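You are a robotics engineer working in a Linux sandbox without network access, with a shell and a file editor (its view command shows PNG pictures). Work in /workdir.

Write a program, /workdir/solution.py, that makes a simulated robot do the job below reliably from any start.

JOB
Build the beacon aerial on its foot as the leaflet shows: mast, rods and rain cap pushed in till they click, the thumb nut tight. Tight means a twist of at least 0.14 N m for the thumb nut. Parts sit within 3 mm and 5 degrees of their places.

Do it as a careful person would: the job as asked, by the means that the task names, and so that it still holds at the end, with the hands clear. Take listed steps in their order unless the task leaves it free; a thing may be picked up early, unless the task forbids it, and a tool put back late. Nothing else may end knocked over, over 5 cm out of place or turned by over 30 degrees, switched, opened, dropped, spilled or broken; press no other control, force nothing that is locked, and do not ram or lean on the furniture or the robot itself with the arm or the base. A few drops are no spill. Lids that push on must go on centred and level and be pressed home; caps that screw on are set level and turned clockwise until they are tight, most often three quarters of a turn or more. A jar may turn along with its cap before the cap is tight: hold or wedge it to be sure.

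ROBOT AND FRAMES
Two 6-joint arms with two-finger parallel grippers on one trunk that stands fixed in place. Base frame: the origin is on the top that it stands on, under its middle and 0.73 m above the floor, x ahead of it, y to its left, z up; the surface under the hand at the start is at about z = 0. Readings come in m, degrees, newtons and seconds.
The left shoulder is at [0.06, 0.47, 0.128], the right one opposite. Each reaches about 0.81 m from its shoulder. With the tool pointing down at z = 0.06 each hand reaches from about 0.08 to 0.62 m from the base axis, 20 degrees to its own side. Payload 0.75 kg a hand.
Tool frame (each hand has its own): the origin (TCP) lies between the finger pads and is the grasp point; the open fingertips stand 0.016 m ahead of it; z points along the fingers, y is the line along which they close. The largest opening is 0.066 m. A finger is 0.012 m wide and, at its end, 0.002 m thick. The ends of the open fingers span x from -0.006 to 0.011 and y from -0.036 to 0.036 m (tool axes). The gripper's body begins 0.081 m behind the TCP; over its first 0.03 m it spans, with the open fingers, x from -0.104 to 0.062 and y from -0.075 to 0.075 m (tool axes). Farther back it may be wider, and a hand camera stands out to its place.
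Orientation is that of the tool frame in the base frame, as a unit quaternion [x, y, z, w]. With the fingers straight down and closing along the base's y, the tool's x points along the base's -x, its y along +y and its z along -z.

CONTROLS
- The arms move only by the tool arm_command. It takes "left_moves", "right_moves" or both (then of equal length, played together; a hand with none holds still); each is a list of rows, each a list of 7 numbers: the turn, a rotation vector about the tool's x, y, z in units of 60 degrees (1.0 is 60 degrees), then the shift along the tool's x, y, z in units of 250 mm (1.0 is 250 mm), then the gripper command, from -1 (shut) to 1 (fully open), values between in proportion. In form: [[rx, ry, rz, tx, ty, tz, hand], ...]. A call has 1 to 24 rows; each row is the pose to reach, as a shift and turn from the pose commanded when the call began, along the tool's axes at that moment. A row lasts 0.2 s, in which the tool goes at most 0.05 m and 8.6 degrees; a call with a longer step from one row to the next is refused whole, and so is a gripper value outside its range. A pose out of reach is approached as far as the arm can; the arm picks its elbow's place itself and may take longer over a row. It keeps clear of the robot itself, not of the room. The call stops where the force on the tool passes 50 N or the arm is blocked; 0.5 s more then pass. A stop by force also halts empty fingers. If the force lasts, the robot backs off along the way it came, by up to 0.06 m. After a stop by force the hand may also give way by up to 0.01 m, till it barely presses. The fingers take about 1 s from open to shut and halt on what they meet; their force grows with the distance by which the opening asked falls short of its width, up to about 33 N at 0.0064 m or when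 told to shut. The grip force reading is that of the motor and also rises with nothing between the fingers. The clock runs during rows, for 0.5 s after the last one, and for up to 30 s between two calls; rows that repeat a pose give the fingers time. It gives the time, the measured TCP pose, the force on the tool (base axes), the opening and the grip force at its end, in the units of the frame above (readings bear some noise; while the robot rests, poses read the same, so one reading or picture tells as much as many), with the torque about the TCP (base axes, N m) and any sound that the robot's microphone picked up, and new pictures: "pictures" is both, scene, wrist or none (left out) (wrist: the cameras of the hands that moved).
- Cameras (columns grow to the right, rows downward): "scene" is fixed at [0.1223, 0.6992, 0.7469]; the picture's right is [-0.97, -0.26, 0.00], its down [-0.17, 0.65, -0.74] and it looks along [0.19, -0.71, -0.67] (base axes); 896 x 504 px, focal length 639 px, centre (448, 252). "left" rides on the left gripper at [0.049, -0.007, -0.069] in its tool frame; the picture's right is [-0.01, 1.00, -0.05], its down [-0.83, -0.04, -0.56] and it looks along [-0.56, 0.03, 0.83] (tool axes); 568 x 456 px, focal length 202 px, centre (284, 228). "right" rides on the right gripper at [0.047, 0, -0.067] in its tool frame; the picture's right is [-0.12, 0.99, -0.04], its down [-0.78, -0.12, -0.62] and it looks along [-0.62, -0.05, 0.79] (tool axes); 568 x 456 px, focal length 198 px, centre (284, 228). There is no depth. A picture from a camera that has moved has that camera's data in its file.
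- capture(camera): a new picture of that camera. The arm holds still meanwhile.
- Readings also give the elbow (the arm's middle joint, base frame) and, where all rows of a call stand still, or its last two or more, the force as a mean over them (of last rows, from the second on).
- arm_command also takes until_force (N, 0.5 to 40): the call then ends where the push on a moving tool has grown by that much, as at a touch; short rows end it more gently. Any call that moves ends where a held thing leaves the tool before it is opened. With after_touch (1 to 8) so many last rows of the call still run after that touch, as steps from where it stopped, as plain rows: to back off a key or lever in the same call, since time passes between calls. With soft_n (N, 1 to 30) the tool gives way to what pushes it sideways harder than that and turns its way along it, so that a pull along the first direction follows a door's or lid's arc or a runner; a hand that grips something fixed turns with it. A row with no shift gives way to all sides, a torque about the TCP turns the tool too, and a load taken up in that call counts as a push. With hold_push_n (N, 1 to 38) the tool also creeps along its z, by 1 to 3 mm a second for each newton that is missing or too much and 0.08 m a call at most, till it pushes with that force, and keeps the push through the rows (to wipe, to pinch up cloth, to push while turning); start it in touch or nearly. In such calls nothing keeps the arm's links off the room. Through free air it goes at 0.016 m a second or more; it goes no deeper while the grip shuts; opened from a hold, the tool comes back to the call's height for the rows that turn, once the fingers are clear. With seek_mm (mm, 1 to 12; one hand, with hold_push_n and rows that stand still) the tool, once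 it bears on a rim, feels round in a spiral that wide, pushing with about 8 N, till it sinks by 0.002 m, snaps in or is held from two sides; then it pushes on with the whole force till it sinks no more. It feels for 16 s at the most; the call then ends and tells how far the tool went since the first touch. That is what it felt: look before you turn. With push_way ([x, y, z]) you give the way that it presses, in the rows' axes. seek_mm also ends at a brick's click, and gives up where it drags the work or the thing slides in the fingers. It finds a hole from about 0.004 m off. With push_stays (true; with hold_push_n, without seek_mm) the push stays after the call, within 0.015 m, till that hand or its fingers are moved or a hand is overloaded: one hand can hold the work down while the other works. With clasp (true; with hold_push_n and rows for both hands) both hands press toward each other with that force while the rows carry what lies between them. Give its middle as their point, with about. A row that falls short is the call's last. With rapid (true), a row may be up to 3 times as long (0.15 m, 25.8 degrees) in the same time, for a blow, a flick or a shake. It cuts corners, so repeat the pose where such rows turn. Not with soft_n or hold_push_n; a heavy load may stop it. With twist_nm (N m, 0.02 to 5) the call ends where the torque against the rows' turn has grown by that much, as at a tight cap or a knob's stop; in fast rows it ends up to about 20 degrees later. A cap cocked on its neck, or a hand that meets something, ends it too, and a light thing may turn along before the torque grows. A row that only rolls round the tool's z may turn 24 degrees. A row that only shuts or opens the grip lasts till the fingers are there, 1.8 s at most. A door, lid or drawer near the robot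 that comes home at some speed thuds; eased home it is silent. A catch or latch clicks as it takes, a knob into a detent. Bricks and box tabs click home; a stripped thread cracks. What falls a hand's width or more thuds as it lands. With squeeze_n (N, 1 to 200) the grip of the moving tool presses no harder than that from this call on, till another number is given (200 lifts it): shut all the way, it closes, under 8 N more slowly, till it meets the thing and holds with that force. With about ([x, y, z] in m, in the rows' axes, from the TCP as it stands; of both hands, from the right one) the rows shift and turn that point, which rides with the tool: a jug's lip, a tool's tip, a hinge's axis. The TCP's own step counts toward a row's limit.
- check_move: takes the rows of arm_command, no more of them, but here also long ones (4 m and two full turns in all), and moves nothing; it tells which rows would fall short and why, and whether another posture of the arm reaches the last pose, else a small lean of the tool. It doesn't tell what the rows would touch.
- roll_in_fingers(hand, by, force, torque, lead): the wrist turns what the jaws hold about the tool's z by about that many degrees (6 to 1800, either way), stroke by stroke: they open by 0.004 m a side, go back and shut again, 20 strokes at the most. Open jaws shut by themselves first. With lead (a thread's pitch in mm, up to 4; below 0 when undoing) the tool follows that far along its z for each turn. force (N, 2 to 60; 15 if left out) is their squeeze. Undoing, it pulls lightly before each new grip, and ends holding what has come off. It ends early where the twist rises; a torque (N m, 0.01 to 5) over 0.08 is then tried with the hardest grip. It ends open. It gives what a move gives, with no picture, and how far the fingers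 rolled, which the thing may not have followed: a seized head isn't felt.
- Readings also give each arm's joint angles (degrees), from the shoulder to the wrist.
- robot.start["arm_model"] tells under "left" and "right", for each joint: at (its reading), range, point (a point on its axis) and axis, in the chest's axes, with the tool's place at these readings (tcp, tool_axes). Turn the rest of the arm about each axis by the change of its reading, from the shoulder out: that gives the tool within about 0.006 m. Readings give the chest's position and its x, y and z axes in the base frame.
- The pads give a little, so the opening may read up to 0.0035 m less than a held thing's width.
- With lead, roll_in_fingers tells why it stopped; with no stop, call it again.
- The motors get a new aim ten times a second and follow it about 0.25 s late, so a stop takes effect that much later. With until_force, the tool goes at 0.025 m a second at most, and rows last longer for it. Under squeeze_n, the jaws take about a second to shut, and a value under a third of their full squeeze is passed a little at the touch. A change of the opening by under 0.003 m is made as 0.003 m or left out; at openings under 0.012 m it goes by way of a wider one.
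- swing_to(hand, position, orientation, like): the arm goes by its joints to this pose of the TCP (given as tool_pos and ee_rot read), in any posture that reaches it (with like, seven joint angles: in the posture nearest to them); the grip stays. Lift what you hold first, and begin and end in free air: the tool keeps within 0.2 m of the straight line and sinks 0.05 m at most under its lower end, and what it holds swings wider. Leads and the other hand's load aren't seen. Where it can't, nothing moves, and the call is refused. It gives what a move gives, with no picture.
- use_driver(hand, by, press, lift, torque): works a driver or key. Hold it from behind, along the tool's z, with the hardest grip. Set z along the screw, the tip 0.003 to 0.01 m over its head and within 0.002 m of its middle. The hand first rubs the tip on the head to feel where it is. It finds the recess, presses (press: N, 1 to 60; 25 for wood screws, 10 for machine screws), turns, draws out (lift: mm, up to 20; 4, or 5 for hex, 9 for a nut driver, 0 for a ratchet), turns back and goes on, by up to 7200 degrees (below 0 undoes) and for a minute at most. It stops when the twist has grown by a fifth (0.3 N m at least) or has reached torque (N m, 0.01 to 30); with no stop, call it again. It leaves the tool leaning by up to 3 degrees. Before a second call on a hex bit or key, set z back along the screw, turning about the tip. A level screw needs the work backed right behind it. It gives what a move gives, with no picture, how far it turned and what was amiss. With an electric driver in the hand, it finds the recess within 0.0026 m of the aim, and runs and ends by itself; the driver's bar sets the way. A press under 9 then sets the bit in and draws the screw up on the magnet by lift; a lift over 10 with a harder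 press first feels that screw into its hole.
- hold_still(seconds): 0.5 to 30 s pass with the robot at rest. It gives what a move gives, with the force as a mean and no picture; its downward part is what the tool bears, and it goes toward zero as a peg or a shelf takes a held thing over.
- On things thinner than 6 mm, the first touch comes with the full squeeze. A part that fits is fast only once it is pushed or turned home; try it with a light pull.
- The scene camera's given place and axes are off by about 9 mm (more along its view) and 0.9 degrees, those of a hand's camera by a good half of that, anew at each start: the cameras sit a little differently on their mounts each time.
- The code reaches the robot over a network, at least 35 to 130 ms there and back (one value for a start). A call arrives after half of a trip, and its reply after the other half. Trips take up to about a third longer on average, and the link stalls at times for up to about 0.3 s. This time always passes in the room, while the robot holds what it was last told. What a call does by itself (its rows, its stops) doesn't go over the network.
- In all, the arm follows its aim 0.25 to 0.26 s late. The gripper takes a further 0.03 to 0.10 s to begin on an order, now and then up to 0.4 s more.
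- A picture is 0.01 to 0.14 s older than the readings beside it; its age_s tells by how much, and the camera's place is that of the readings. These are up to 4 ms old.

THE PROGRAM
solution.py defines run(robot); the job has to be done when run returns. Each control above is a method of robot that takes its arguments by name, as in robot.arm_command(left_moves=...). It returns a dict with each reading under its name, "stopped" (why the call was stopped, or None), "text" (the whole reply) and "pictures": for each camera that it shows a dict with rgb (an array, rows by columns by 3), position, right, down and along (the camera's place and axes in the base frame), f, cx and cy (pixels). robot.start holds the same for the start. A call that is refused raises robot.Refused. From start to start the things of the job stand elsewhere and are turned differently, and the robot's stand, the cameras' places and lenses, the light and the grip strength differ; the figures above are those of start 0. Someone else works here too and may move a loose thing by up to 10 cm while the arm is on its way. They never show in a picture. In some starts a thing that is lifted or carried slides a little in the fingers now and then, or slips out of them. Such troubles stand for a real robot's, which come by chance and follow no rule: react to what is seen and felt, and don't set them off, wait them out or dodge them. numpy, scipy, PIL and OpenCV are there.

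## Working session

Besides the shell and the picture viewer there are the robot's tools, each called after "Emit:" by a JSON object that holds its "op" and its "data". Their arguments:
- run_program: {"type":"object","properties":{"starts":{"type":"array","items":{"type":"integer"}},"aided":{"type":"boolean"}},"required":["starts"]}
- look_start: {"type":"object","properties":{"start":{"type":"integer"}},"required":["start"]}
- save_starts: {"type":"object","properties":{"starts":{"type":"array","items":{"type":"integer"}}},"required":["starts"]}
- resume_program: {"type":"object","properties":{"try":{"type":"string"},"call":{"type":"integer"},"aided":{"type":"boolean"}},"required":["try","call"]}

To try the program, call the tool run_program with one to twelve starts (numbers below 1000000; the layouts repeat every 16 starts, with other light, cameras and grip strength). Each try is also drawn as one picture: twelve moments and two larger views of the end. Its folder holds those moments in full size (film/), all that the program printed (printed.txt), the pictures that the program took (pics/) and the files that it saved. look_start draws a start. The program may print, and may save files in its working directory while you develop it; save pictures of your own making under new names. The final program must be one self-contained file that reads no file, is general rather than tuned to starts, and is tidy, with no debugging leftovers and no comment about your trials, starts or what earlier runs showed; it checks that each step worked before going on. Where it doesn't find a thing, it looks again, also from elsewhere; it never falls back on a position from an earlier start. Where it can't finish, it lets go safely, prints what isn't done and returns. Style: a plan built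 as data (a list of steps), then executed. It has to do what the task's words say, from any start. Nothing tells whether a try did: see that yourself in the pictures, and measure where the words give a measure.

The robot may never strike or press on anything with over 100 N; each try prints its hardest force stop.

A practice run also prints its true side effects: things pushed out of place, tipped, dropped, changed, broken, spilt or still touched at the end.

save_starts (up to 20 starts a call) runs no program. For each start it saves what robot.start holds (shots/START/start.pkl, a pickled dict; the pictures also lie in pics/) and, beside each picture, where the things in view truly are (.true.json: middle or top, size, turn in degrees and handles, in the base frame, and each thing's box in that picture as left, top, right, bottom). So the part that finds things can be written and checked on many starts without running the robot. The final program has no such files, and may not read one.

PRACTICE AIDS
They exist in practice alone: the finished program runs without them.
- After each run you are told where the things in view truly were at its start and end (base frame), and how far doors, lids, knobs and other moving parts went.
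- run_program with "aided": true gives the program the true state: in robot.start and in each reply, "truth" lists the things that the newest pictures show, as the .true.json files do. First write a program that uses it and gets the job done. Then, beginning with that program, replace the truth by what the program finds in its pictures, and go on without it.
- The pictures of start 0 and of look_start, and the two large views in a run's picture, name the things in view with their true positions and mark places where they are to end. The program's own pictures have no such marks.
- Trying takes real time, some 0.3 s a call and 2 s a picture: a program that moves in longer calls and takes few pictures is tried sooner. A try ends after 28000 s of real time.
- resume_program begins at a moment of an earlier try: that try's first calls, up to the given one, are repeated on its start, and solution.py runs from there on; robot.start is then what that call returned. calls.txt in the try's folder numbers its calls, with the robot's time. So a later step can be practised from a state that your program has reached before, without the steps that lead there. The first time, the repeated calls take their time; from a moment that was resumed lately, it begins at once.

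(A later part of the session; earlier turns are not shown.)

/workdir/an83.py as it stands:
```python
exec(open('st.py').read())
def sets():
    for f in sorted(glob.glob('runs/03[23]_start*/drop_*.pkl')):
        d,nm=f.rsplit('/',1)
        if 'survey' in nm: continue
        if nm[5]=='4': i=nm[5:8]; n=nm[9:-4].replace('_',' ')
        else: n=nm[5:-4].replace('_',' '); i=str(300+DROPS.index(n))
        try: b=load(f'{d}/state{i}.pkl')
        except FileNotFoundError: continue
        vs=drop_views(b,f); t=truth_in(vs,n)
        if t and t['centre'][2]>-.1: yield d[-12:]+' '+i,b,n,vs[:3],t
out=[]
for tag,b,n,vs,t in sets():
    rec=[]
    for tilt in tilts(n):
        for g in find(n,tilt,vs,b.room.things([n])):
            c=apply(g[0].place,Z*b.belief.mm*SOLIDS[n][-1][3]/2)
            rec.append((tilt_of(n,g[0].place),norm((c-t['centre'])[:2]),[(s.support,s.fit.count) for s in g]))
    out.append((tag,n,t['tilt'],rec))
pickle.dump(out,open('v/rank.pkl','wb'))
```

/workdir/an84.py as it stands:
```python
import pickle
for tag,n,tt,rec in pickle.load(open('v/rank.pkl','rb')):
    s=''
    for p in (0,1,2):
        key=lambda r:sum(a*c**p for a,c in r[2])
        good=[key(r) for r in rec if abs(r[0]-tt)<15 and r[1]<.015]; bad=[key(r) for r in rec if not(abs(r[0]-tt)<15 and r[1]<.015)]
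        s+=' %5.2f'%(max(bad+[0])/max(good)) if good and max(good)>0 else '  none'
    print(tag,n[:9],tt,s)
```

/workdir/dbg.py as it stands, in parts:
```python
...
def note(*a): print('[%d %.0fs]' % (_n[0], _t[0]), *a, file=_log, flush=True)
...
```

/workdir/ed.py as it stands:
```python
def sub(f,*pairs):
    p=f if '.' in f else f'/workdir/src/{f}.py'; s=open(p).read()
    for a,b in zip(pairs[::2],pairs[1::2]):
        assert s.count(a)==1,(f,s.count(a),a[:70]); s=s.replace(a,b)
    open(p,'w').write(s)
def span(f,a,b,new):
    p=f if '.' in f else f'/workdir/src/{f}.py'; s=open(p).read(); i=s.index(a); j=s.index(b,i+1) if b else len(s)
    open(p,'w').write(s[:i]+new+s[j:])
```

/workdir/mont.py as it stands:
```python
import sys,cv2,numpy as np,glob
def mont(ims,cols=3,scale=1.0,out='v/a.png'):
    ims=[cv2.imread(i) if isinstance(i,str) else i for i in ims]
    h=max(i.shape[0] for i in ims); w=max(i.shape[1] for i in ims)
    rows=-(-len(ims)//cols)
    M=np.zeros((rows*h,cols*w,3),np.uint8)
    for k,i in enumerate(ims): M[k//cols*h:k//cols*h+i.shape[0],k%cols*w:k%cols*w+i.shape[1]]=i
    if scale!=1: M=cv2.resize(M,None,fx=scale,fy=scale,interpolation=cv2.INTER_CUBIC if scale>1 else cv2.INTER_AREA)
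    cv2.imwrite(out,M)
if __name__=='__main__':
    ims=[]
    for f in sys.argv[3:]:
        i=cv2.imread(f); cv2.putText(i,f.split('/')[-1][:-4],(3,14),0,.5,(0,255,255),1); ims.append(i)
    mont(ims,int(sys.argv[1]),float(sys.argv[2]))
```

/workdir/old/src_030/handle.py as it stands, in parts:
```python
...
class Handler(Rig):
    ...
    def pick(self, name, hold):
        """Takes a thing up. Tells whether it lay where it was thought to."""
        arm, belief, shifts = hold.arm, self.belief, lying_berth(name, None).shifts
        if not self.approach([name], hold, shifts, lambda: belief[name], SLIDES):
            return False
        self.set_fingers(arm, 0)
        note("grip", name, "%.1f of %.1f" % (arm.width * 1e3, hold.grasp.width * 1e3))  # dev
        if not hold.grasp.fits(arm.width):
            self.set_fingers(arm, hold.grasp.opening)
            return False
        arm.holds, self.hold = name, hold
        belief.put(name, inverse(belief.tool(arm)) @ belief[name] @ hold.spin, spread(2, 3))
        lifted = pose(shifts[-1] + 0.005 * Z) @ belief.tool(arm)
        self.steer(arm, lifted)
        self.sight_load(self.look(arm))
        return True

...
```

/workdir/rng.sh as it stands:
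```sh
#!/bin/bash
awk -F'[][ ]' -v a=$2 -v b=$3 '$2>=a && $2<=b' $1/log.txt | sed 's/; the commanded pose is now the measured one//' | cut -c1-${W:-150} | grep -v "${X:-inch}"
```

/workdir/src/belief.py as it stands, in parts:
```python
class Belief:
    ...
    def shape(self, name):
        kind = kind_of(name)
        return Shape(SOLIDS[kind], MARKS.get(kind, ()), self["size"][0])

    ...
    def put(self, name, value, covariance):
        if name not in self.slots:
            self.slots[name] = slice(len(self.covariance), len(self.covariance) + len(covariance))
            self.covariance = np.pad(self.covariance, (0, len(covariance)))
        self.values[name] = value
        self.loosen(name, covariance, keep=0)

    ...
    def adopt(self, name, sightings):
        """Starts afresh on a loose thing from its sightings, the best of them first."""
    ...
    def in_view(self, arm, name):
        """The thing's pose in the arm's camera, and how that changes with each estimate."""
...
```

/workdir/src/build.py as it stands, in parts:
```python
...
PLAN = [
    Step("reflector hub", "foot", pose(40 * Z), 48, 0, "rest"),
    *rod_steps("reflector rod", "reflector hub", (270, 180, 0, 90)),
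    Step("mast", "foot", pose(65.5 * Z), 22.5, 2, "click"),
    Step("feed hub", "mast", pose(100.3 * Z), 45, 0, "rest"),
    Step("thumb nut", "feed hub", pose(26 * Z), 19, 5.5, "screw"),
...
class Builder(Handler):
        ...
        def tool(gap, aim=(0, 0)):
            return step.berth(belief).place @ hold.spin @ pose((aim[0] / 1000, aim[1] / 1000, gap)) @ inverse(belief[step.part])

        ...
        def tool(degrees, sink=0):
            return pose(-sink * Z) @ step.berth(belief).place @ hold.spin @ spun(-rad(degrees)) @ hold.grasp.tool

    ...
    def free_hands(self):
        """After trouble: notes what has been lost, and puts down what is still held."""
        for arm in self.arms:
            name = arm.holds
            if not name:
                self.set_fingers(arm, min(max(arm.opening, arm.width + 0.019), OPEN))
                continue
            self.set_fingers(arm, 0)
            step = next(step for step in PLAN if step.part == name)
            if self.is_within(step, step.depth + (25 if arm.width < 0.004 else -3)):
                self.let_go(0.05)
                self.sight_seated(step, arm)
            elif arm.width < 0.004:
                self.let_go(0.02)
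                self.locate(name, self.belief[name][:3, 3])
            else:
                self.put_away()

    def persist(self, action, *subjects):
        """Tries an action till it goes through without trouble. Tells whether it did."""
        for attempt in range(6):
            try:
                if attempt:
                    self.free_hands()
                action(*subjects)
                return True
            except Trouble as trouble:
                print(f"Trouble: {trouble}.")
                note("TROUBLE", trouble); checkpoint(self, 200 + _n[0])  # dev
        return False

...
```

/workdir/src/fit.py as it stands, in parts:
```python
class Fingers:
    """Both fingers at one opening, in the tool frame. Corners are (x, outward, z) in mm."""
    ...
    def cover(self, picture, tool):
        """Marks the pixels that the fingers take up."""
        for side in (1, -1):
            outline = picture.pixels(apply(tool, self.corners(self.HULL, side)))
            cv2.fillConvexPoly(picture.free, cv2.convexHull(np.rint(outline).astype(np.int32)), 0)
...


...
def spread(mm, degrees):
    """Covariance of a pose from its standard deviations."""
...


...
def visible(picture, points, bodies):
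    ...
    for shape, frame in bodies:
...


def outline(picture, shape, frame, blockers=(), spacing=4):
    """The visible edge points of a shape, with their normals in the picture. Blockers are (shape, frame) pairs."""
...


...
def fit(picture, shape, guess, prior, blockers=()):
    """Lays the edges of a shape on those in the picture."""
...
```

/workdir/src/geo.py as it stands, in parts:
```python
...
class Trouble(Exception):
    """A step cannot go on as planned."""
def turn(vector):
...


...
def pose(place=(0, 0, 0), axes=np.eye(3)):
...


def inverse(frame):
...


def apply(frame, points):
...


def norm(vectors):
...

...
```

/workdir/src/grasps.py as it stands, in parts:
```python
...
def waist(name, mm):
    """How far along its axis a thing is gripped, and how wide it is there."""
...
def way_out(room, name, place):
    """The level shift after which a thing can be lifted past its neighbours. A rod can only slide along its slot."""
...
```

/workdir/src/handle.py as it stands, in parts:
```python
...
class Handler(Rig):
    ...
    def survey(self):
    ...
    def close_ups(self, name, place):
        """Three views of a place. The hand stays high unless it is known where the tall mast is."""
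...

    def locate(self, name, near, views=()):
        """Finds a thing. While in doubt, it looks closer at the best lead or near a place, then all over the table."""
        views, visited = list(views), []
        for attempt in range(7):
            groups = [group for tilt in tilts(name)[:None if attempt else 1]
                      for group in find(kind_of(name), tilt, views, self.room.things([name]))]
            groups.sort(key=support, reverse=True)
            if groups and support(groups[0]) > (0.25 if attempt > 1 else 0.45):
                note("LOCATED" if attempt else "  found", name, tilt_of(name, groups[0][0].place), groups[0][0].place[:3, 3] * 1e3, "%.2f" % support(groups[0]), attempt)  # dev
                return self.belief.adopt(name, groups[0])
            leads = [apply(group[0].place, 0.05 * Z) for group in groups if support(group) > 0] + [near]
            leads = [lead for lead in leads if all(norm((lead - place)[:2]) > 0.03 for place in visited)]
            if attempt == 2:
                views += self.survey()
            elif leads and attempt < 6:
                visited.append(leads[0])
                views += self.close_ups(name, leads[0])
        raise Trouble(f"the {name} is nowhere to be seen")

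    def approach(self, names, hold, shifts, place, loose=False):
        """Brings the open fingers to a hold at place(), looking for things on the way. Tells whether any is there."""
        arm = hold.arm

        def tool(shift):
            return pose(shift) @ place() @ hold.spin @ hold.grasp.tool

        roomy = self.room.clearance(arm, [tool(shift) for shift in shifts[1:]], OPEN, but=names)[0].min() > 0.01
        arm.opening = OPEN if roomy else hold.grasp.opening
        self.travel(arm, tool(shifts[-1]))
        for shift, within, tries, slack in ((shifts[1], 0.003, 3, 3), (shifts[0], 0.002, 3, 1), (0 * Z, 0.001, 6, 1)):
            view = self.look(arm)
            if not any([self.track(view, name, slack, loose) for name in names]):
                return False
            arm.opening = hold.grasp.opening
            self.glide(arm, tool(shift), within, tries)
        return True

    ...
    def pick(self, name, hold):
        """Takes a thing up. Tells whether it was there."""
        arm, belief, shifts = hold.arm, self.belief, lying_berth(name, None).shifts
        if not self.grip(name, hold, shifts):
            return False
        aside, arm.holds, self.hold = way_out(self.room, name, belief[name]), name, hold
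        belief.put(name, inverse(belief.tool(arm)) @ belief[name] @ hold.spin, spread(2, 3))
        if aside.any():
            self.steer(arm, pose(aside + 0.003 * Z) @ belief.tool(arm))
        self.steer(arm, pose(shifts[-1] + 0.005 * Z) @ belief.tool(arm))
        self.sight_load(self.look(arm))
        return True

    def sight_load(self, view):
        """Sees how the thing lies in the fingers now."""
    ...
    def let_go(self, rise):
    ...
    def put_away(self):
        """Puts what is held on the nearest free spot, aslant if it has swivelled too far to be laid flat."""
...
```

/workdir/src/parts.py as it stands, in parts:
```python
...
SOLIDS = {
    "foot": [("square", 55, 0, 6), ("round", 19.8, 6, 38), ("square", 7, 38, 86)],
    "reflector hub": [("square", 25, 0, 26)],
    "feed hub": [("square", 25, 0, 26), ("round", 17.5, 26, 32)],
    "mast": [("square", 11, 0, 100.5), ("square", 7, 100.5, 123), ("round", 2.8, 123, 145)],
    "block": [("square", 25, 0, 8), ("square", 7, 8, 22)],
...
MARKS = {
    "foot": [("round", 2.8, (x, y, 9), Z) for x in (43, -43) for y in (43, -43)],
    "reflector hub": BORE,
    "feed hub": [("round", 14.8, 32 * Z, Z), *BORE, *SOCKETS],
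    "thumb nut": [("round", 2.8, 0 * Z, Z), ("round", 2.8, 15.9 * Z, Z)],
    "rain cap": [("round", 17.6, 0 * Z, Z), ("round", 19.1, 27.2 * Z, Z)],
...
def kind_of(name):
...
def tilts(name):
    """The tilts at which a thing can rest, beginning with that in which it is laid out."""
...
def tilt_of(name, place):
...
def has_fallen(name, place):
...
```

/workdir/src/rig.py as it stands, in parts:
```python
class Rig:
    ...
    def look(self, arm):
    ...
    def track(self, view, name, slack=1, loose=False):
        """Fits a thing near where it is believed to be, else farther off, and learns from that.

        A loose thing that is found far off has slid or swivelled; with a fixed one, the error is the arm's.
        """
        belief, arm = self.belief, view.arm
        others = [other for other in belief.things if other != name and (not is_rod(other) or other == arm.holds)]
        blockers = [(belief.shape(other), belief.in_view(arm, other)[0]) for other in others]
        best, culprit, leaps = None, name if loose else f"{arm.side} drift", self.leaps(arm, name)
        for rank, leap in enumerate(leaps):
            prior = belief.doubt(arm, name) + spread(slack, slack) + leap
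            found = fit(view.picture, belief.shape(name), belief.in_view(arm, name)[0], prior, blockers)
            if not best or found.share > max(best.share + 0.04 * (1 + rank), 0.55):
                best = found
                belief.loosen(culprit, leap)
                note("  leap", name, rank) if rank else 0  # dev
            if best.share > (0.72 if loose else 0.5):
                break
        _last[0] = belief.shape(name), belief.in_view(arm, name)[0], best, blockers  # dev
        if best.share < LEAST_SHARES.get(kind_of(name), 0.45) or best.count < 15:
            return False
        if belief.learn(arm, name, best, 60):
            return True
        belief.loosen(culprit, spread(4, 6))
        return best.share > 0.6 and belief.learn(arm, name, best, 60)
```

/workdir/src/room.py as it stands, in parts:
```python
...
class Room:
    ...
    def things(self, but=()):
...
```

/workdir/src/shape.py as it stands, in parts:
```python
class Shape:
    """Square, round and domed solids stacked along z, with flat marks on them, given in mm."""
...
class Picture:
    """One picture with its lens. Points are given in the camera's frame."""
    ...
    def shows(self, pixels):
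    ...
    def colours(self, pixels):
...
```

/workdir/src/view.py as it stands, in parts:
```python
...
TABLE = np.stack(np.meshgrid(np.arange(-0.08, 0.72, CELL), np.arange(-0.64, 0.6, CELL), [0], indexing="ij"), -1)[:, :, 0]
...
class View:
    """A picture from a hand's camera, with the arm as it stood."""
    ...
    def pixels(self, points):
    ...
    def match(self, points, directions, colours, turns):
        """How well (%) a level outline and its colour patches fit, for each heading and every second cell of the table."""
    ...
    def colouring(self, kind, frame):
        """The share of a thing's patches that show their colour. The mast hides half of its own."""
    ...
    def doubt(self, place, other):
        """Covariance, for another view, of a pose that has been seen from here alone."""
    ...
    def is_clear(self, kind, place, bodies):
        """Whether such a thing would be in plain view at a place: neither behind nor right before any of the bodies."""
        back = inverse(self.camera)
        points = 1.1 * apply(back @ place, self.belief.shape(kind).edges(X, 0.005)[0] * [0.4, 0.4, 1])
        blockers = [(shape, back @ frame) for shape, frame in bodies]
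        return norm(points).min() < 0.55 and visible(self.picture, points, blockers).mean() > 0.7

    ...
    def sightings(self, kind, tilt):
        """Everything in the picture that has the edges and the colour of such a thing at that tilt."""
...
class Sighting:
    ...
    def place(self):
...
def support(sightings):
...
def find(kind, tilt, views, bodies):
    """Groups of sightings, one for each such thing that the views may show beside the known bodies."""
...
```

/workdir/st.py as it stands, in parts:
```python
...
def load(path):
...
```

```bash
cd /workdir && ./rng.sh runs/046_start81 20 110 | cut -c1-130 | grep -v "TEXT\|CHECKP"; python3 - <<'E'
import pickle,numpy as np
np.set_printoptions(precision=1,suppress=True,linewidth=200)
for m in pickle.load(open('/workdir/runs/046_start81/moves.pkl','rb')):
    if 62<m['n']<92: print(m['n'],m['side'],m['rows'],m['read'][:3,3]*1e3,m['read'][:3,2]*10,m['force'],m['holds'])
E
```

```text
[26 47s]   found foot 0 [ 325.9 -108.    16.2] 1.99 0
[26 47s]   found mast 0 [ 434.3 -224.9    9.4] 0.66 0
[26 47s]   found reflector rod 1 90.5 [336.7 173.1  16.1] 1.44 0
[26 47s]   found reflector rod 2 90.5 [343.  216.6  17. ] 1.13 0
[26 47s]   found reflector rod 3 90.5 [354.3 293.2  19.3] 1.24 0
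[26 47s]   found reflector rod 4 90.5 [348.  251.8  16.9] 1.05 0
[26 47s]   found dipole rod 1 90.5 [ 130.8 -313.6   22.2] 0.86 0
[26 47s]   found dipole rod 2 90.5 [ 141.3 -352.1   18.8] 0.89 0
[26 47s]   found dipole rod 3 90.5 [ 119.1 -273.2   17.8] 0.60 0
[26 47s]   found dipole rod 4 90.5 [ 151.3 -390.8   20.4] 0.50 0
[26 47s]   found reflector hub 0 [526.1 -24.5  -3.5] 1.60 0
[26 47s]   found feed hub 0 [ 343.6 -418.6    2.3] 0.98 0
[26 47s]   found thumb nut 0 [462.9 -60.5  -3.7] 1.57 0
[26 47s]   found rain cap 0 [239.5 -42.   -2.3] 2.34 0
[26 47s] ASIDE ['mast', 'rain cap']
[26 47s] PLAN mast right -0.7 [125. 100.   0.]
[28 80s]   track mast ok 0.81/83 [ 0.8 -0.6 -0.2] [-0.5 -0.  -1.4] s 0.992
[31 84s]   track mast ok 0.90/145 [-0.   0.3  0.5] [-0.2  0.1 -0.5] s 0.992
[33 86s]   track mast ok 0.87/158 [-0.1 -0.5 -0.1] [-0.3  0.1 -0.4] s 0.992
[39 94s] grip mast 20.8 of 21.8
[41 98s]   track mast ok 0.84/138 [-0.5 -1.4 -2.3] [-0.7  0.4  0. ] s 0.992
[43 102s]   track mast ok 0.83/136 [ 0.  -0.1 -0.1] [-0.   0.1 -0.1] s 0.992
[47 107s] push gap 1.5 lat [-0.8  1.   0. ] rot [0.4 0.2 0.2] F 0.2 of 0 [ 0.1  0.  -0.2]
[48 108s] push gap -0.5 lat [-0.8  0.4  0. ] rot [0.4 0.2 0.2] F -0.5 of 0 [ 0.6 -0.8  0.5]
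[49 109s] push gap -1.3 lat [-0.7  0.2  0. ] rot [0.3 0.3 0.1] F 5.0 of 0 [ 0.4  1.  -5. ]
[50 110s] push gap -1.3 lat [-0.7 -0.   0. ] rot [ 0.2  0.4 -0. ] F 2.9 of 0 [ 0.   0.1 -2.9]
[53 115s] PLAN rain cap right -1.0 [  75. -225.    0.]
[56 122s]   leap rain cap 2
[56 122s]   track rain cap ok 0.61/51 [ 59.4 -40.3  15.7] [0.2 0.2 0. ] s 0.992
[59 127s]   track rain cap ok 0.63/82 [ 5.9 -4.9 -3.1] [-1.1 -0.9 -0. ] s 0.992
[62 130s]   leap rain cap 1
[62 130s]   track rain cap ok 0.91/31 [ 6.2 -6.8 -4.6] [0.2 0.1 0. ] s 0.992
[69 140s] grip rain cap 39.4 of 41.7
[70 141s] TROUBLE the right arm stopped: stopped in row 4 (right hand): the force on the tool passed its limit at 62 N (the readin
[73 145s] TROUBLE the right arm stopped: stopped in row 3 (right hand): the force on the tool passed its limit at 73 N (the readin
[76 148s] TROUBLE the right arm stopped: stopped in row 3 (right hand): the force on the tool passed its limit at 74 N (the readin
[79 152s] TROUBLE the right arm stopped: stopped in row 3 (right hand): the force on the tool passed its limit at 68 N (the readin
[82 156s] TROUBLE the right arm stopped: stopped in row 3 (right hand): the force on the tool passed its limit at 66 N (the readin
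[85 160s] TROUBLE the right arm stopped: stopped in row 3 (right hand): the force on the tool passed its limit at 58 N (the readin
[85 160s] PLAN reflector hub right -0.5 None
[87 164s]   track reflector hub ok 0.88/126 [-0.6  0.6 -2.4] [ 0.2 -0.1  0. ] s 0.992
[89 166s]   track reflector hub ok 0.96/113 [ 0.2 -0.1 -0.5] [ 0.1 -0.1 -0. ] s 0.992
[93 171s]   track reflector hub ok 0.97/130 [ 0.2  0.  -0.3] [ 0.1 -0.   0.1] s 0.993
[98 178s] grip reflector hub 49.6 of 49.6
[100 181s]   track reflector hub ok 0.91/153 [ 1.1  1.3 -0.2] [ 0.2 -0.4 -0.1] s 0.992
[103 188s]   track reflector hub ok 0.86/144 [-0.  0. -0.] [-0.   0.1  0.1] s 0.992
[103 188s]   track foot ok 0.89/188 [ 0.3 -0.6  0.6] [0.4 0.  0. ] s 0.993
[105 190s]   track reflector hub ok 0.92/154 [-0.  0.  0.] [0.1 0.  0. ] s 0.993
[105 190s]   track foot ok 0.86/204 [-0.1 -0.3  0.1] [0.3 0.  0.1] s 0.993
[107 192s]   track reflector hub ok 0.92/154 [ 0.  0. -0.] [ 0. -0.  0.] s 0.993
[107 192s]   track foot ok 0.86/201 [-0.2 -0.2 -0.1] [0.2 0.  0.2] s 0.993
63 right 4 [306.4 -88.5  37. ] [ 3.4 -3.4 -8.8] [0.8 0.8 1.8] None
64 right 3 [306.5 -89.4  35.2] [ 3.3 -3.4 -8.8] [ 1.6  4.3 -1.8] None
65 right 3 [306.9 -89.5  36. ] [ 3.3 -3.4 -8.8] [ 0.1  3.6 -2.5] None
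66 right 3 [308.1 -89.   37. ] [ 3.4 -3.4 -8.8] [ 0.7 -0.3 -2.6] None
67 right 3 [307.3 -87.1  38. ] [ 3.3 -3.3 -8.8] [ 1.3  0.2 -2.3] None
68 right 3 [307.4 -87.3  37. ] [ 3.3 -3.3 -8.8] [ 2.2  5.6 -0.1] None
69 right 7 [307.7 -87.4  37.1] [ 3.3 -3.3 -8.8] [0.6 2.8 0.4] None
70 right 7 [307.8 -87.8  37.7] [ 3.1 -3.3 -8.9] [1.7 6.3 5.8] rain cap
71 left 2 [263.5 517.7 249.7] [  0.   0. -10.] [-0.5  0.  -1.4] None
72 right 5 [307.9 -87.7  37.7] [ 3.1 -3.3 -8.9] [1.3 5.5 4.2] rain cap
73 right 11 [308.6 -87.6  38.6] [ 2.9 -3.4 -8.9] [2.7 7.4 5.9] rain cap
74 left 2 [263.5 517.7 249.7] [  0.   0. -10.] [-0.7  0.2  0. ] None
75 right 5 [308.6 -87.6  38.6] [ 2.9 -3.4 -8.9] [2.5 6.8 5.4] rain cap
76 right 11 [309.  -87.6  39.2] [ 2.7 -3.5 -9. ] [2.  7.1 5.9] rain cap
77 left 2 [263.5 517.7 249.7] [  0.   0. -10.] [ 1.1 -0.1 -0.6] None
78 right 5 [309.  -87.6  39.2] [ 2.7 -3.4 -9. ] [2.4 6.9 5.5] rain cap
79 right 11 [309.2 -87.6  39.5] [ 2.6 -3.4 -9. ] [ 2.7  6.1 -0.7] rain cap
80 left 2 [263.5 517.7 249.7] [  0.   0. -10.] [-0.9  0.1 -0.2] None
81 right 5 [309.3 -87.6  39.5] [ 2.6 -3.4 -9. ] [0.9 3.6 0.8] rain cap
82 right 11 [309.5 -87.3  40.2] [ 2.4 -3.5 -9.1] [1.7 7.3 4.7] rain cap
83 left 2 [263.5 517.7 249.7] [  0.   0. -10.] [-1.4 -0.7 -1.1] None
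84 right 5 [309.6 -87.3  40.2] [ 2.4 -3.5 -9.1] [2.6 6.9 4.8] rain cap
85 right 11 [309.8 -87.2  40.6] [ 2.2 -3.5 -9.1] [1.6 4.9 2.1] rain cap
86 right 15 [526.3 -23.1  98.6] [ 5.   1.3 -8.6] [2.  1.6 1.3] rain cap
87 right 1 [526.3 -23.1  98.6] [ 5.   1.3 -8.6] [0.9 0.1 1.7] rain cap
88 right 6 [524.6 -20.9  55.5] [ 4.9  1.1 -8.6] [ 0.3 -1.   0.5] rain cap
89 right 1 [524.6 -20.9  55.5] [ 4.9  1.1 -8.6] [-0.2 -1.9  1.3] rain cap
90 right 4 [524.3 -21.1  36.7] [ 4.9  1.1 -8.7] [1.1 0.7 2. ] rain cap
91 right 3 [525.7 -25.1  30.9] [ 4.9  1.  -8.7] [ 5.6  5.8 -0.5] rain cap
```

```bash
cd /workdir && cat > an86.py <<'E'
# colouring at the first approach view
exec(open('st.py').read()); import re,collections
class V(View):
    def __init__(self,q):
        self.cam=q['camera']; self.picture=Picture(q['data']); Fingers(q['width']).cover(self.picture,inverse(q['mount']))
        class B: mm=list(q['fits'].values())[0]['size']/1000
        self.belief=B; pixels = self.pixels(TABLE[60:400:6, 160:700:6]).reshape(-1, 2); shown = pixels[self.picture.shows(pixels)]
        self.wood = np.median(self.picture.colours(shown) if len(shown) else self.picture.rgb[0], 0)
    camera=property(lambda s:s.cam)
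if __name__=='__main__':
  C=collections.defaultdict(list)
  for d in sorted(glob.glob('runs/03[457]_*')+glob.glob('runs/04[26]_*')):
    L=open(d+'/log.txt').read().split('\n'); want=None
    for l in L:
        m=re.match(r'\[(\d+) .*?\] (?:PLAN|DRAG) (.*?) (left|right)',l)
        if m: want=m[2]
        m=re.match(r'\[(\d+) .*?\]   track (.*?) (ok|NO)',l)
        if m and m[2]==want:
            want=None
            if m[3]=='ok':
                q=pickle.load(open('%s/v%04d.pkl'%(d,int(m[1])),'rb')); f=q['fits'][m[2]]; c=V(q).colouring(kind_of(m[2]),f['frame']); C[kind_of(m[2])].append(c)
                dist=norm((f['frame']-f['guess'])[:3,3])*1e3
                if c<.5 or dist>20: print(d,m[1],m[2],'%.2f'%c,'share %.2f'%f['share'],'dist %.0f'%dist)
  for k in C: print(k,len(C[k]),np.percentile(C[k],[0,2,10,50])*100)
E
python3 an86.py;  ./rng.sh runs/046_start77 1038 1260 | cut -c1-130 | grep -v "CHECKP" | head -70
```

```text
runs/034_start38 403 thumb nut 0.00 share 0.86 dist 8
runs/034_start61 489 thumb nut 0.00 share 0.87 dist 2
runs/034_start76 64 thumb nut 0.38 share 0.76 dist 7
runs/035_start92 55 thumb nut 0.25 share 0.85 dist 7
runs/042_start70 421 thumb nut 0.00 share 0.82 dist 9
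runs/046_start75 61 thumb nut 0.00 share 0.87 dist 5
runs/046_start79 95 reflector hub 0.33 share 0.93 dist 1
runs/046_start80 58 thumb nut 0.38 share 0.83 dist 5
runs/046_start80 423 feed hub 0.88 share 0.82 dist 73
runs/046_start81 56 rain cap 0.00 share 0.61 dist 73
mast 58 [100. 100. 100. 100.]
thumb nut 67 [  0.   0.  55. 100.]
rain cap 59 [  0.   52.7 100.  100. ]
reflector hub 36 [ 33.3  80.  100.  100. ]
reflector rod 165 [ 58.3  66.7  77.8 100. ]
feed hub 52 [ 87.5  87.8 100.  100. ]
dipole rod 154 [ 66.7  83.3 100.  100. ]
[1038 1799s] LOCATED rain cap 0 [475.6 -84.9 -13.8] 0.74 3
[1038 1799s] PLAN rain cap right -1.3 None
[1041 1821s]   track rain cap ok 0.80/114 [-4.5  4.9 -1. ] [ 0.   0.1 -0. ] s 0.953
[1043 1823s]   track rain cap ok 0.72/114 [0.3 0.1 1.3] [-0.5 -0.5 -0. ] s 0.953
[1045 1826s]   track rain cap ok 0.51/84 [ 0.7 -0.2  0.8] [-1.1 -1.4 -0. ] s 0.952
[1052 1835s] grip rain cap 37.9 of 40.0
[1054 1838s]   track rain cap ok 0.57/70 [ 0.6 -0.6  0.4] [ 0.5 -2.5  0. ] s 0.952
[1057 1848s]   track rain cap ok 0.57/69 [0.1 0.1 0.1] [ 0.4 -0.4  0. ] s 0.952
[1057 1848s]   track feed hub ok 0.85/187 [-0.8  0.3 -1.2] [ 0.2 -0.5  0.1] s 0.953
[1059 1850s]   track rain cap ok 0.50/62 [ 0.1 -0.2 -0.2] [-0.1  0.3  0. ] s 0.953
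[1059 1850s]   track feed hub ok 0.80/183 [ 0.2 -0.2 -0.3] [ 0.  -0.2  0. ] s 0.953
[1063 1854s]   track rain cap ok 0.50/61 [ 0.1  0.2 -0. ] [ 0.3  0.1 -0. ] s 0.953
[1063 1854s]   track feed hub ok 0.80/184 [-0.   0.2 -0.2] [ 0.  -0.1 -0. ] s 0.953
[1065 1857s] strain 11 1
[1066 1858s] strain 17 2
[1070 1863s] push gap 20.3 lat [-1.4 -0.3 -0. ] rot [-0.4  0.5  0.1] F -2.6 of 0 [1.1 0.5 2.6]
[1071 1864s] push gap 20.3 lat [-1.3 -0.4 -0. ] rot [-0.4  0.5  0.1] F 1.6 of 3 [ 0.7 -0.7 -1.6]
[1072 1865s] push gap 20.3 lat [-1.3 -0.5 -0. ] rot [-0.3  0.4  0.1] F 4.7 of 6 [ 1.2  1.5 -4.7]
[1073 1866s] push gap 20.2 lat [-1.2 -0.5 -0. ] rot [-0.3  0.4  0.1] F 6.4 of 9 [ 0.1  1.9 -6.4]
[1074 1867s] TRY rain cap (0, 0) gap 20.2 False
[1077 1870s] strain 8 2
[1078 1871s]   track rain cap ok 0.48/60 [-0.7 -0.   0.2] [-0.2  2.7 -0. ] s 0.953
[1078 1871s]   track feed hub ok 0.80/187 [-0.1  0.3  0. ] [ 0.3 -0.   0.1] s 0.953
[1079 1872s]   track rain cap ok 0.53/66 [-0.3 -0.1 -0.1] [-0.1  0.8  0. ] s 0.953
[1079 1872s]   track feed hub ok 0.83/192 [-0.   0.1  0. ] [ 0.2 -0.   0.1] s 0.953
[1081 1875s] strain 11 1
[1082 1876s] strain 17 2
[1086 1880s] push gap 20.3 lat [-0.1  0.  -0. ] rot [-0.2  0.2 -0. ] F -3.0 of 0 [-0.5  3.4  3. ]
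[1087 1882s] push gap 20.2 lat [-0.  -0.2 -0. ] rot [-0.2  0.2 -0. ] F 2.9 of 3 [-0.4  2.7 -2.9]
[1088 1882s] push gap 20.2 lat [ 0.1 -0.3 -0. ] rot [-0.1  0.2 -0.3] F 3.5 of 6 [ 0.8  2.  -3.5]
[1089 1883s] push gap 20.2 lat [ 0.1 -0.3 -0. ] rot [-0.1  0.2 -0.1] F 6.7 of 9 [ 0.1  3.4 -6.7]
[1090 1885s] TRY rain cap (0, 0) gap 20.2 False
[1094 1889s]   track rain cap ok 0.58/72 [-0.1 -0.4 -0.3] [-0.5  1.   0. ] s 0.953
[1094 1889s]   track feed hub ok 0.80/189 [-0.2  0.2 -0.2] [0.1 0.1 0.1] s 0.953
[1095 1890s]   track rain cap ok 0.52/65 [-0.1  0.1  0.1] [-0.  -0.1  0. ] s 0.953
[1095 1890s]   track feed hub ok 0.80/187 [-0.   0.1 -0.1] [0.1 0.1 0. ] s 0.953
[1097 1892s] TEXT ['stopped in row 3 (right hand): the force on the tool passed its limit at 51 N (the readings are from after the
[1097 1892s] TROUBLE the right arm stopped: stopped in row 3 (right hand): the force on the tool passed its limit at 51 N (the rea
[1101 1900s]   track rain cap ok 0.50/67 [0.4 0.2 4.9] [-0.9 -0.  -0. ] s 0.953
[1106 1906s] push gap -1.3 lat [-0.8  0.9  0. ] rot [0.1 0.  0.2] F -0.3 of 0 [1.2 4.1 0.3]
[1107 1907s] push gap -3.5 lat [-0.3  0.5  0. ] rot [0.  0.1 0.2] F 0.7 of 0 [ 1.1  3.9 -0.7]
[1108 1908s] push gap -4.2 lat [-0.5  0.1  0. ] rot [-0.1 -0.   0.3] F 2.7 of 0 [ 0.1  5.3 -2.7]
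[1109 1909s] push gap -4.2 lat [-0.4 -0.   0. ] rot [-0.1 -0.   0.3] F 3.0 of 0 [ 0.1  6.5 -3. ]
[1112 1914s] PLAN rain cap left -0.5 None
[1116 1928s]   track rain cap ok 0.78/98 [ 3.7 -5.1 -1.3] [ 0.4 -0.5  0. ] s 0.953
[1118 1931s]   track rain cap ok 0.74/109 [0.  0.2 1.1] [ 0.4 -0.1 -0. ] s 0.953
[1120 1933s]   track rain cap ok 0.70/109 [-0.1 -0.   1.3] [ 0.5  0.4 -0. ] s 0.952
[1124 1939s] grip rain cap 39.0 of 40.0
[1126 1942s]   track rain cap ok 0.77/89 [-0.1  0.9  0.1] [1.1 0.7 0. ] s 0.952
[1128 1947s]   track rain cap ok 0.76/88 [-0.1  0.2 -0. ] [0.2 0.  0. ] s 0.952
[1128 1947s]   track feed hub ok 0.79/185 [-0.3  0.7 -0.4] [-0.4  0.   0.1] s 0.952
[1132 1951s]   track rain cap ok 0.73/85 [-0.  -0.   0.1] [-0.1 -0.1  0. ] s 0.952
[1132 1951s]   track feed hub ok 0.75/179 [-0.1 -0.1 -0.2] [-0.1  0.1  0. ] s 0.952
[1136 1956s]   track rain cap ok 0.70/82 [-0.5 -0.2  0.2] [-0.2 -0.  -0. ] s 0.952
[1136 1956s]   track feed hub ok 0.81/190 [0.3 0.1 0.2] [-0.  -0.   0.1] s 0.952
[1138 1958s] strain 10 1
[1139 1959s] strain 15 2
[1143 1964s] push gap 19.5 lat [-0.1 -0.1 -0. ] rot [-0.1 -0.  -0.1] F 4.3 of 0 [-2.   3.1 -4.3]
[1144 1965s] push gap 19.5 lat [-0.1 -0.2 -0. ] rot [ 0.   0.1 -0.2] F 7.2 of 3 [-0.7  0.9 -7.2]
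[1145 1966s] push gap 19.5 lat [-0.1 -0.3 -0. ] rot [ 0.1 -0.1 -0.1] F 9.2 of 6 [-0.6  2.5 -9.2]
[1146 1967s] push gap 19.4 lat [-0.2 -0.4 -0. ] rot [ 0.2 -0.2 -0.2] F 13.8 of 9 [ -0.7   3.1 -13.8]
[1147 1968s] TRY rain cap (0, 0) gap 19.4 False
[1149 1970s]   track rain cap ok 0.72/83 [-0.1  0.1  0. ] [ 0.1  0.1 -0. ] s 0.952
[1149 1970s]   track feed hub ok 0.72/166 [ 0.3 -0.1  0. ] [-0.  -0.  -0.1] s 0.952
[1150 1971s]   track rain cap ok 0.70/82 [ 0. -0.  0.] [-0. -0.  0.] s 0.952
[1150 1971s]   track feed hub ok 0.78/182 [-0.2 -0.1 -0.1] [ 0.   0.  -0.1] s 0.952
[1152 1974s] strain 9 1
[1153 1975s] strain 13 2
[1157 1979s] push gap 18.7 lat [-1.   0.9 -0. ] rot [ 0.4 -0.  -0.2] F -1.5 of 0 [ 1.8 -0.6  1.5]
[1158 1980s] push gap 18.7 lat [-1.   1.1 -0. ] rot [ 0.3  0.2 -0.5] F 5.7 of 3 [-0.6  1.  -5.7]
```

```bash
cd /workdir && cat > an87.py <<'E'
exec(open('st.py').read())
def both(path,name='rain cap',flip=.0252):
    q=pickle.load(open(path,'rb')); pic=Picture(q['data']); Fingers(q['width']).cover(pic,inverse(q['mount'])); f=q['fits'][name]; sh=Shape(SOLIDS[name],MARKS[name],f['size']); ims=[]; out=[]
    for k,g in enumerate((f['frame'],f['frame']@pose(flip*f['size']*Z,turn(Y*np.pi)))):
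        r=fit(pic,sh,g,spread(3,1)); c=pic.pixels(apply(r.frame,np.array([[0,0,.013]])))[0]; c=np.rint(c)
        im=(255*(pic.rgb[:,:,::-1]/255)**.7).astype(np.uint8); im=cv2.resize(cv2.getRectSubPix(im,(121,121),(float(c[0]),float(c[1]))),None,fx=2,fy=2,interpolation=cv2.INTER_CUBIC)
        for p in pic.pixels(outline(pic,sh,r.frame)[0]): cv2.circle(im,tuple(np.rint((p-c+60.5)*2).astype(int).tolist()),1,(0,255,0),-1)
        ims.append(im); out.append(r)
    return out,np.vstack(ims)
if __name__=='__main__':
  cols=[]
  for p in ['046_start77/v1041','046_start77/v1043','046_start77/v1116','046_start77/v1120','042_start70/v1124','046_start79/v1501']:
    try: o,im=both('runs/%s.pkl'%p)
    except Exception as e: print(p,e); continue
    cols.append(im); print(p,['%.2f/%d'%(r.share,r.count) for r in o])
  cv2.imwrite('v/a.png',np.hstack(cols))
E
rm -f v/a.png; python3 an87.py
```

```text
046_start77/v1041 ['0.80/114', '0.88/148']
046_start77/v1043 ['0.72/114', '0.79/172']
046_start77/v1116 ['0.78/98', '0.87/133']
046_start77/v1120 ['0.70/108', '0.79/177']
042_start70/v1124 [Errno 2] No such file or directory: 'runs/042_start70/v1124.pkl'
046_start79/v1501 [Errno 2] No such file or directory: 'runs/046_start79/v1501.pkl'
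```

View /workdir/v/a.png

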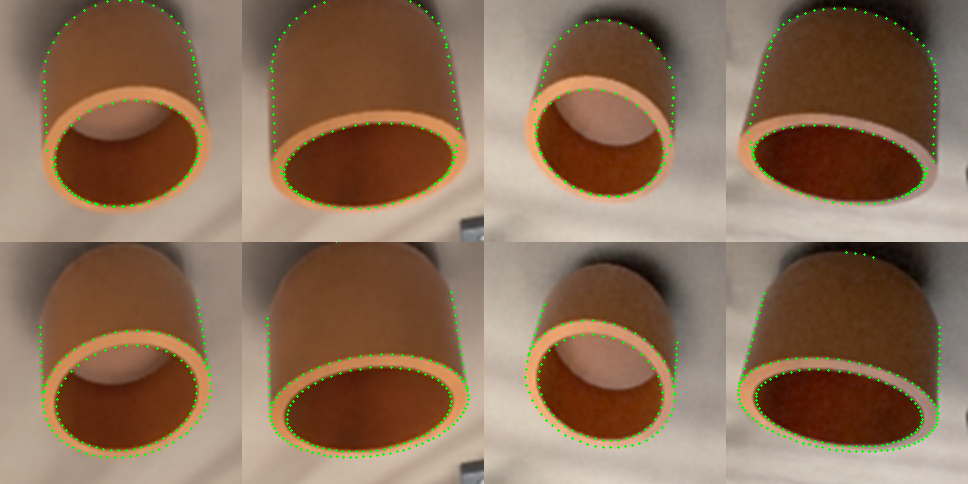

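```bash
cd /workdir && python3 - <<'E'
from ed import *
span('handle','    def locate(self','    def approach(','''    def locate(self, name, near, views=()):
        """Finds a thing. While in doubt, it looks closer at the best lead or near a place, then all over the table."""
        views, visited = list(views), []

        def is_visited(place, within):
            return any(norm((place - other)[:2]) < within for other in visited)

        for attempt in range(8):
            groups = [group for tilt in tilts(name)[:None if attempt else 1]
                      for group in find(kind_of(name), tilt, views, self.room.things([name])) if support(group) > 0]
            groups.sort(key=support, reverse=True)
            leads = [apply(group[0].place, waist(name, self.belief.mm)[0] * Z) for group in groups] + [near]
            if groups and support(groups[0]) > (0.25 if attempt > 1 else 0.45) and (not attempt or is_visited(leads[0], 0.08)):
                note("LOCATED" if attempt else "  found", name, tilt_of(name, groups[0][0].place), groups[0][0].place[:3, 3] * 1e3, "%.2f" % support(groups[0]), attempt)  # dev
                return self.belief.adopt(name, groups[0])
            leads = [lead for lead in leads if not is_visited(lead, 0.03)]
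            if attempt == 2:
                views += self.survey()
            elif leads and attempt < 7:
                visited.append(leads[0])
                views += self.close_ups(name, leads[0])
        raise Trouble(f"the {name} is nowhere to be seen")

''')
sub('handle','''        aside, arm.holds, self.hold = way_out(self.room, name, belief[name]), name, hold
        belief.put(name, inverse(belief.tool(arm)) @ belief[name] @ hold.spin, spread(2, 3))
''','''        aside, held = way_out(self.room, name, belief[name]), inverse(belief.tool(arm)) @ belief[name] @ hold.spin
''','''        self.sight_load(self.look(arm))
        return True
''','''        arm.holds, self.hold = name, hold
        belief.put(name, held, spread(2, 3))
        self.sight_load(self.look(arm))
        return True
''')
sub('rig','''            prior = belief.doubt(arm, name) + spread(slack, slack) + leap
            found = fit(view.picture, belief.shape(name), belief.in_view(arm, name)[0], prior, blockers)
''','''            guess, prior = belief.in_view(arm, name)[0], belief.doubt(arm, name) + spread(slack, slack) + leap
            found = fit(view.picture, belief.shape(name), guess, prior, blockers)
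            found.share *= name == arm.holds or norm((found.frame - guess)[:3, 3]) < 0.03
''','''with a fixed one, the error is the arm's.
''','''with a fixed one, the error is the arm's.
        What lies farther off still is taken for a look-alike.
''')
sub('build','''                if attempt:
                    self.free_hands()''','''                if attempt or any(arm.holds for arm in self.arms):
                    self.free_hands()''')
E
grep -h "track.* ok " runs/03[457]_*/log.txt runs/04[26]_*/log.txt | python3 -c "
import sys,re,numpy as np
for l in sys.stdin:
    v=np.array(re.findall(r'\[(.*?)\]',l)[1].split(),float)
    if np.linalg.norm(v)>19: print(l.strip())
"; ls runs/046_start78/pics | sed 's/_.*//' | sort -nu | tail -3 | tr '\n' ' '; tail -3 runs/046_start78/calls.txt | cut -c1-100; ls runs/046_start78/film
```

```text
[363 554s]   track thumb nut ok 0.97/61 [-27.3  46.5  -3.5] [-0.4  0.7  0. ] s 0.933
[386 642s]   track thumb nut ok 0.89/49 [62.4  2.1  0.7] [ 0.2  1.8 -0. ] s 0.957
[360 605s]   track mast ok 0.86/138 [ -2.8   0.  -20.4] [-0.1  3.2  0.4] s 0.939
[602 973s]   track thumb nut ok 0.90/62 [ 47.8 -26.2  -1.3] [ 0.9  1.8 -0. ] s 0.941
[250 469s]   track reflector hub ok 0.72/110 [-0.5 -1.4 48.9] [-0.3  0.2  0. ] s 0.932
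[423 659s]   track feed hub ok 0.82/183 [-50.9 -52.6   0.8] [-0.1  0.2  2.2] s 0.983
[56 122s]   track rain cap ok 0.61/51 [ 59.4 -40.3  15.7] [0.2 0.2 0. ] s 0.992
794 796 798 744 1324.6 s arm_command
745 1325.5 s arm_command
746 1328.7 s arm_command
00_0s.png
01_38s.png
02_103s.png
03_177s.png
04_253s.png
05_351s.png
06_435s.png
07_595s.png
08_814s.png
09_1009s.png
10_1178s.png
11_1329s.png
```

```bash
cd /workdir && python3 - <<'E'
from ed import *
sub('rig','''            guess, prior = belief.in_view(arm, name)[0], belief.doubt(arm, name) + spread(slack, slack) + leap
            found = fit(view.picture, belief.shape(name), guess, prior, blockers)
            found.share *= name == arm.holds or norm((found.frame - guess)[:3, 3]) < 0.03
''','''            prior = belief.doubt(arm, name) + spread(slack, slack) + leap
            found = fit(view.picture, belief.shape(name), belief.in_view(arm, name)[0], prior, blockers)
            if name != arm.holds and norm((view.camera @ found.frame - belief[name])[:2, 3]) > 0.03:
                found.share = 0
''')
sub('build','''            elif arm.width < 0.004:
                self.let_go(0.02)
                self.locate(name, self.belief[name][:3, 3])
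            else:
                self.put_away()
''','''                continue
            if arm.width < 0.004:
                self.let_go(0.02)
            else:
                self.put_away()
            self.locate(name, self.belief[name][:3, 3])
''')
E
ls runs/046_start78/pics/ | grep png | awk -F_ '$1>510 && $1<600' | tr '\n' ' '; sed -n 508,522p runs/046_start78/calls.txt | tr '\n' ';'
```

```text
512_left.png 516_left.png 520_left.png 523_left.png 526_left.png 541_left.png 545_right.png 548_right.png 550_right.png 555_right.png 564_right.png 566_right.png 568_right.png 571_left.png 573_left.png 575_left.png 577_left.png 580_left.png 582_left.png 585_right.png 587_right.png 589_right.png 591_right.png 593_right.png 595_right.png 597_right.png 599_right.png 508 814.1 s arm_command;509 814.9 s arm_command;510 816.7 s arm_command;511 817.8 s arm_command;512 819.2 s arm_command;513 821.0 s arm_command;514 823.1 s arm_command;515 824.5 s arm_command;516 829.4 s arm_command;517 830.1 s arm_command;518 830.9 s arm_command;519 833.8 s arm_command;520 834.6 s arm_command;521 837.5 s arm_command;522 838.2 s arm_command;
```

```bash
cd /workdir && rm -f v/a.png; python3 mont.py 3 0.9 runs/046_start78/pics/{545,548,564,566,589,591}_right.png
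```

```text
(no output)
```

View /workdir/v/a.png

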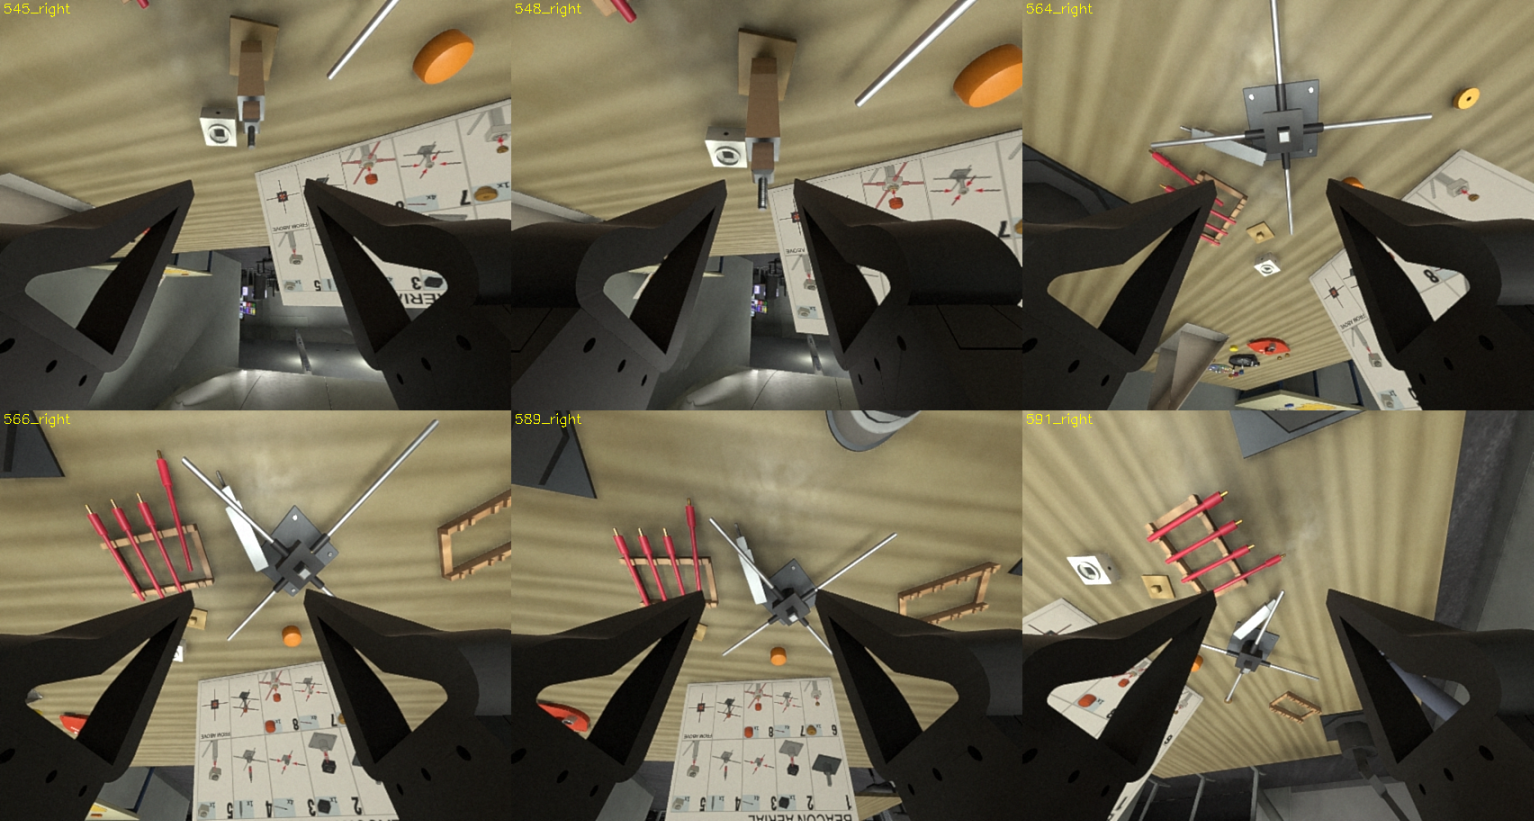

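```bash
cd /workdir && cat >> st.py <<'E'
import json
def run_views(b,run,a,z):
    """Views taken between calls a and z of a dev run."""
    mv=[m for m in pickle.load(open(run+'/moves.pkl','rb')) if a<=m['n']<=z and m['rows']==1]; out=[]
    pics=sorted((int(f.split('/')[-1].split('_')[0]),f) for f in glob.glob(run+'/pics/*.json') if 'scene' not in f and 'true' not in f); pics=[(n,f,json.load(open(f))) for n,f in pics if n>=a]; last=0
    for m in mv:
        arm=b.arms[m['side']=='right']; cam=m['read']@arm.mount
        c=[(n,f,d) for n,f,d in pics if n>last and n>=m['n'] and m['side'] in f.split('/')[-1] and norm(np.array(d['position'])-cam[:3,3])<.012 and np.array(d['right'])@cam[:3,0]>.995]
        if c:
            last,f,d=c[0]; d=dict(d,rgb=cv2.imread(f[:-4]+'png')[:,:,::-1].copy()); arm.read,arm.angles,arm.width,arm.holds=m['read'],m['angles'],.066,None
            v=View(b.belief,arm,d); v.n=m['n']; v.pic=last; out.append(v)
    return out
def explain(b,name,vs):
    for tilt in tilts(name):
        for v in vs: print(tilt,v.n,v.pic,[('%.2f/%d c%.1f'%(s.fit.share,s.fit.count,v.colouring(kind_of(name),s.fit.frame)),np.rint(s.place[:3,3]*1e3).tolist(),bool(v.is_clear(kind_of(name),s.place,b.room.things([name])))) for s in (v.sightings(kind_of(name),tilt),v.seen[kind_of(name),tilt])[1][:2]])
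E
cat > an88.py <<'E'
exec(open('st.py').read())
run='runs/046_start78'; b=load(run+'/state711.pkl'); vs=run_views(b,run,512,552); explain(b,'mast',vs[:3]+vs[9:14])
E
python3 an88.py | grep ^90
```

```text
90 518 564 [('0.60/64 c1.0', [288.0, -89.0, 12.0], False), ('0.52/30 c1.0', [557.0, -125.0, 11.0], True)]
90 520 566 [('0.82/79 c1.0', [287.0, -88.0, 17.0], False), ('0.41/42 c1.0', [257.0, -18.0, 6.0], True)]
90 522 568 [('0.65/47 c0.7', [319.0, -283.0, 28.0], False), ('0.50/41 c1.0', [335.0, -286.0, 8.0], True)]
90 538 585 [('0.41/19 c1.0', [596.0, -7.0, 9.0], False), ('0.25/13 c1.0', [558.0, -31.0, -2.0], False)]
90 540 587 [('0.56/22 c1.0', [521.0, 126.0, 7.0], True), ('0.30/20 c1.0', [343.0, -51.0, 17.0], False)]
90 542 589 [('0.76/71 c1.0', [287.0, -90.0, 15.0], False), ('0.69/70 c1.0', [201.0, -129.0, 17.0], False)]
90 544 591 [('0.44/36 c1.0', [208.0, -126.0, 7.0], False), ('0.56/47 c1.0', [286.0, -88.0, 20.0], False)]
90 546 593 [('0.67/56 c1.0', [280.0, -89.0, 19.0], True), ('0.59/53 c0.7', [190.0, -281.0, 15.0], True)]
```

```bash
cd /workdir && python3 - <<'E'
from ed import *
sub('view','''        return norm(points).min() < 0.55 and visible(self.picture, points, blockers).mean() > 0.7''','''        enough = 0.4 if has_fallen(kind, place) else 0.7
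        return norm(points).min() < 0.55 and visible(self.picture, points, blockers).mean() > enough''')
E
cat >> st.py <<'E'
def best(b,name,vs):
    gs=sorted((g for t in tilts(name) for g in find(kind_of(name),t,vs,b.room.things([name]))),key=support,reverse=True)
    for g in gs[:3]: print(' ',name,tilt_of(name,g[0].place),'%.2f'%support(g),g[0].place[:3,3]*1e3,[round(100*s.support) for s in g])
E
cat > an88.py <<'E'
exec(open('st.py').read())
run='runs/046_start78'; b=load(run+'/state711.pkl'); vs=run_views(b,run,512,552); best(b,'mast',vs[:3]); print(); best(b,'mast',vs)
E
python3 an88.py & (python3 an83.py; python3 an84.py | awk '$(NF-2)=="none" || $(NF-2)>0.6'); wait
```

```text
  mast 90 0.44 [284.4 -88.1  25.1] [25, 21, -2]
  mast 90 0.11 [ 199.8 -130.6   18.3] [20, -8]

  mast 90 1.18 [284.4 -88.1  25.1] [25, 24, 21, 18, 16, 12, 8, 3, -2, -2, -5]
  mast 90 0.24 [ 199.8 -130.6   18.3] [20, 17, 5, 4, -3, -8, -10]
  mast 90 -0.17 [624.5 119.    0.3] [3, -10, -10]
032_start101 304 mast 90   1.28  1.26  1.24
032_start101 303 reflector 0   0.80  1.01  1.28
032_start102 302 feed hub 0   0.70  0.47  0.31
032_start102 300 thumb nut 180   2.30  1.96  2.03
032_start105 304 mast 90   0.66  0.51  0.40
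032_start105 303 reflector 0   0.93  1.11  1.24
032_start105 300 thumb nut 51   none  none  none
033_start100 402 mast 0   0.90  0.93  0.96
033_start100 411 feed hub 0   0.70  0.47  0.32
033_start100 413 reflector 0   0.83  0.94  1.06
033_start102 408 feed hub 0   0.70  0.47  0.33
033_start112 410 feed hub 0   0.63  0.43  0.30
033_start112 412 reflector 180   0.86  0.64  0.47
033_start112 413 reflector 0   0.86  1.20  1.63
```

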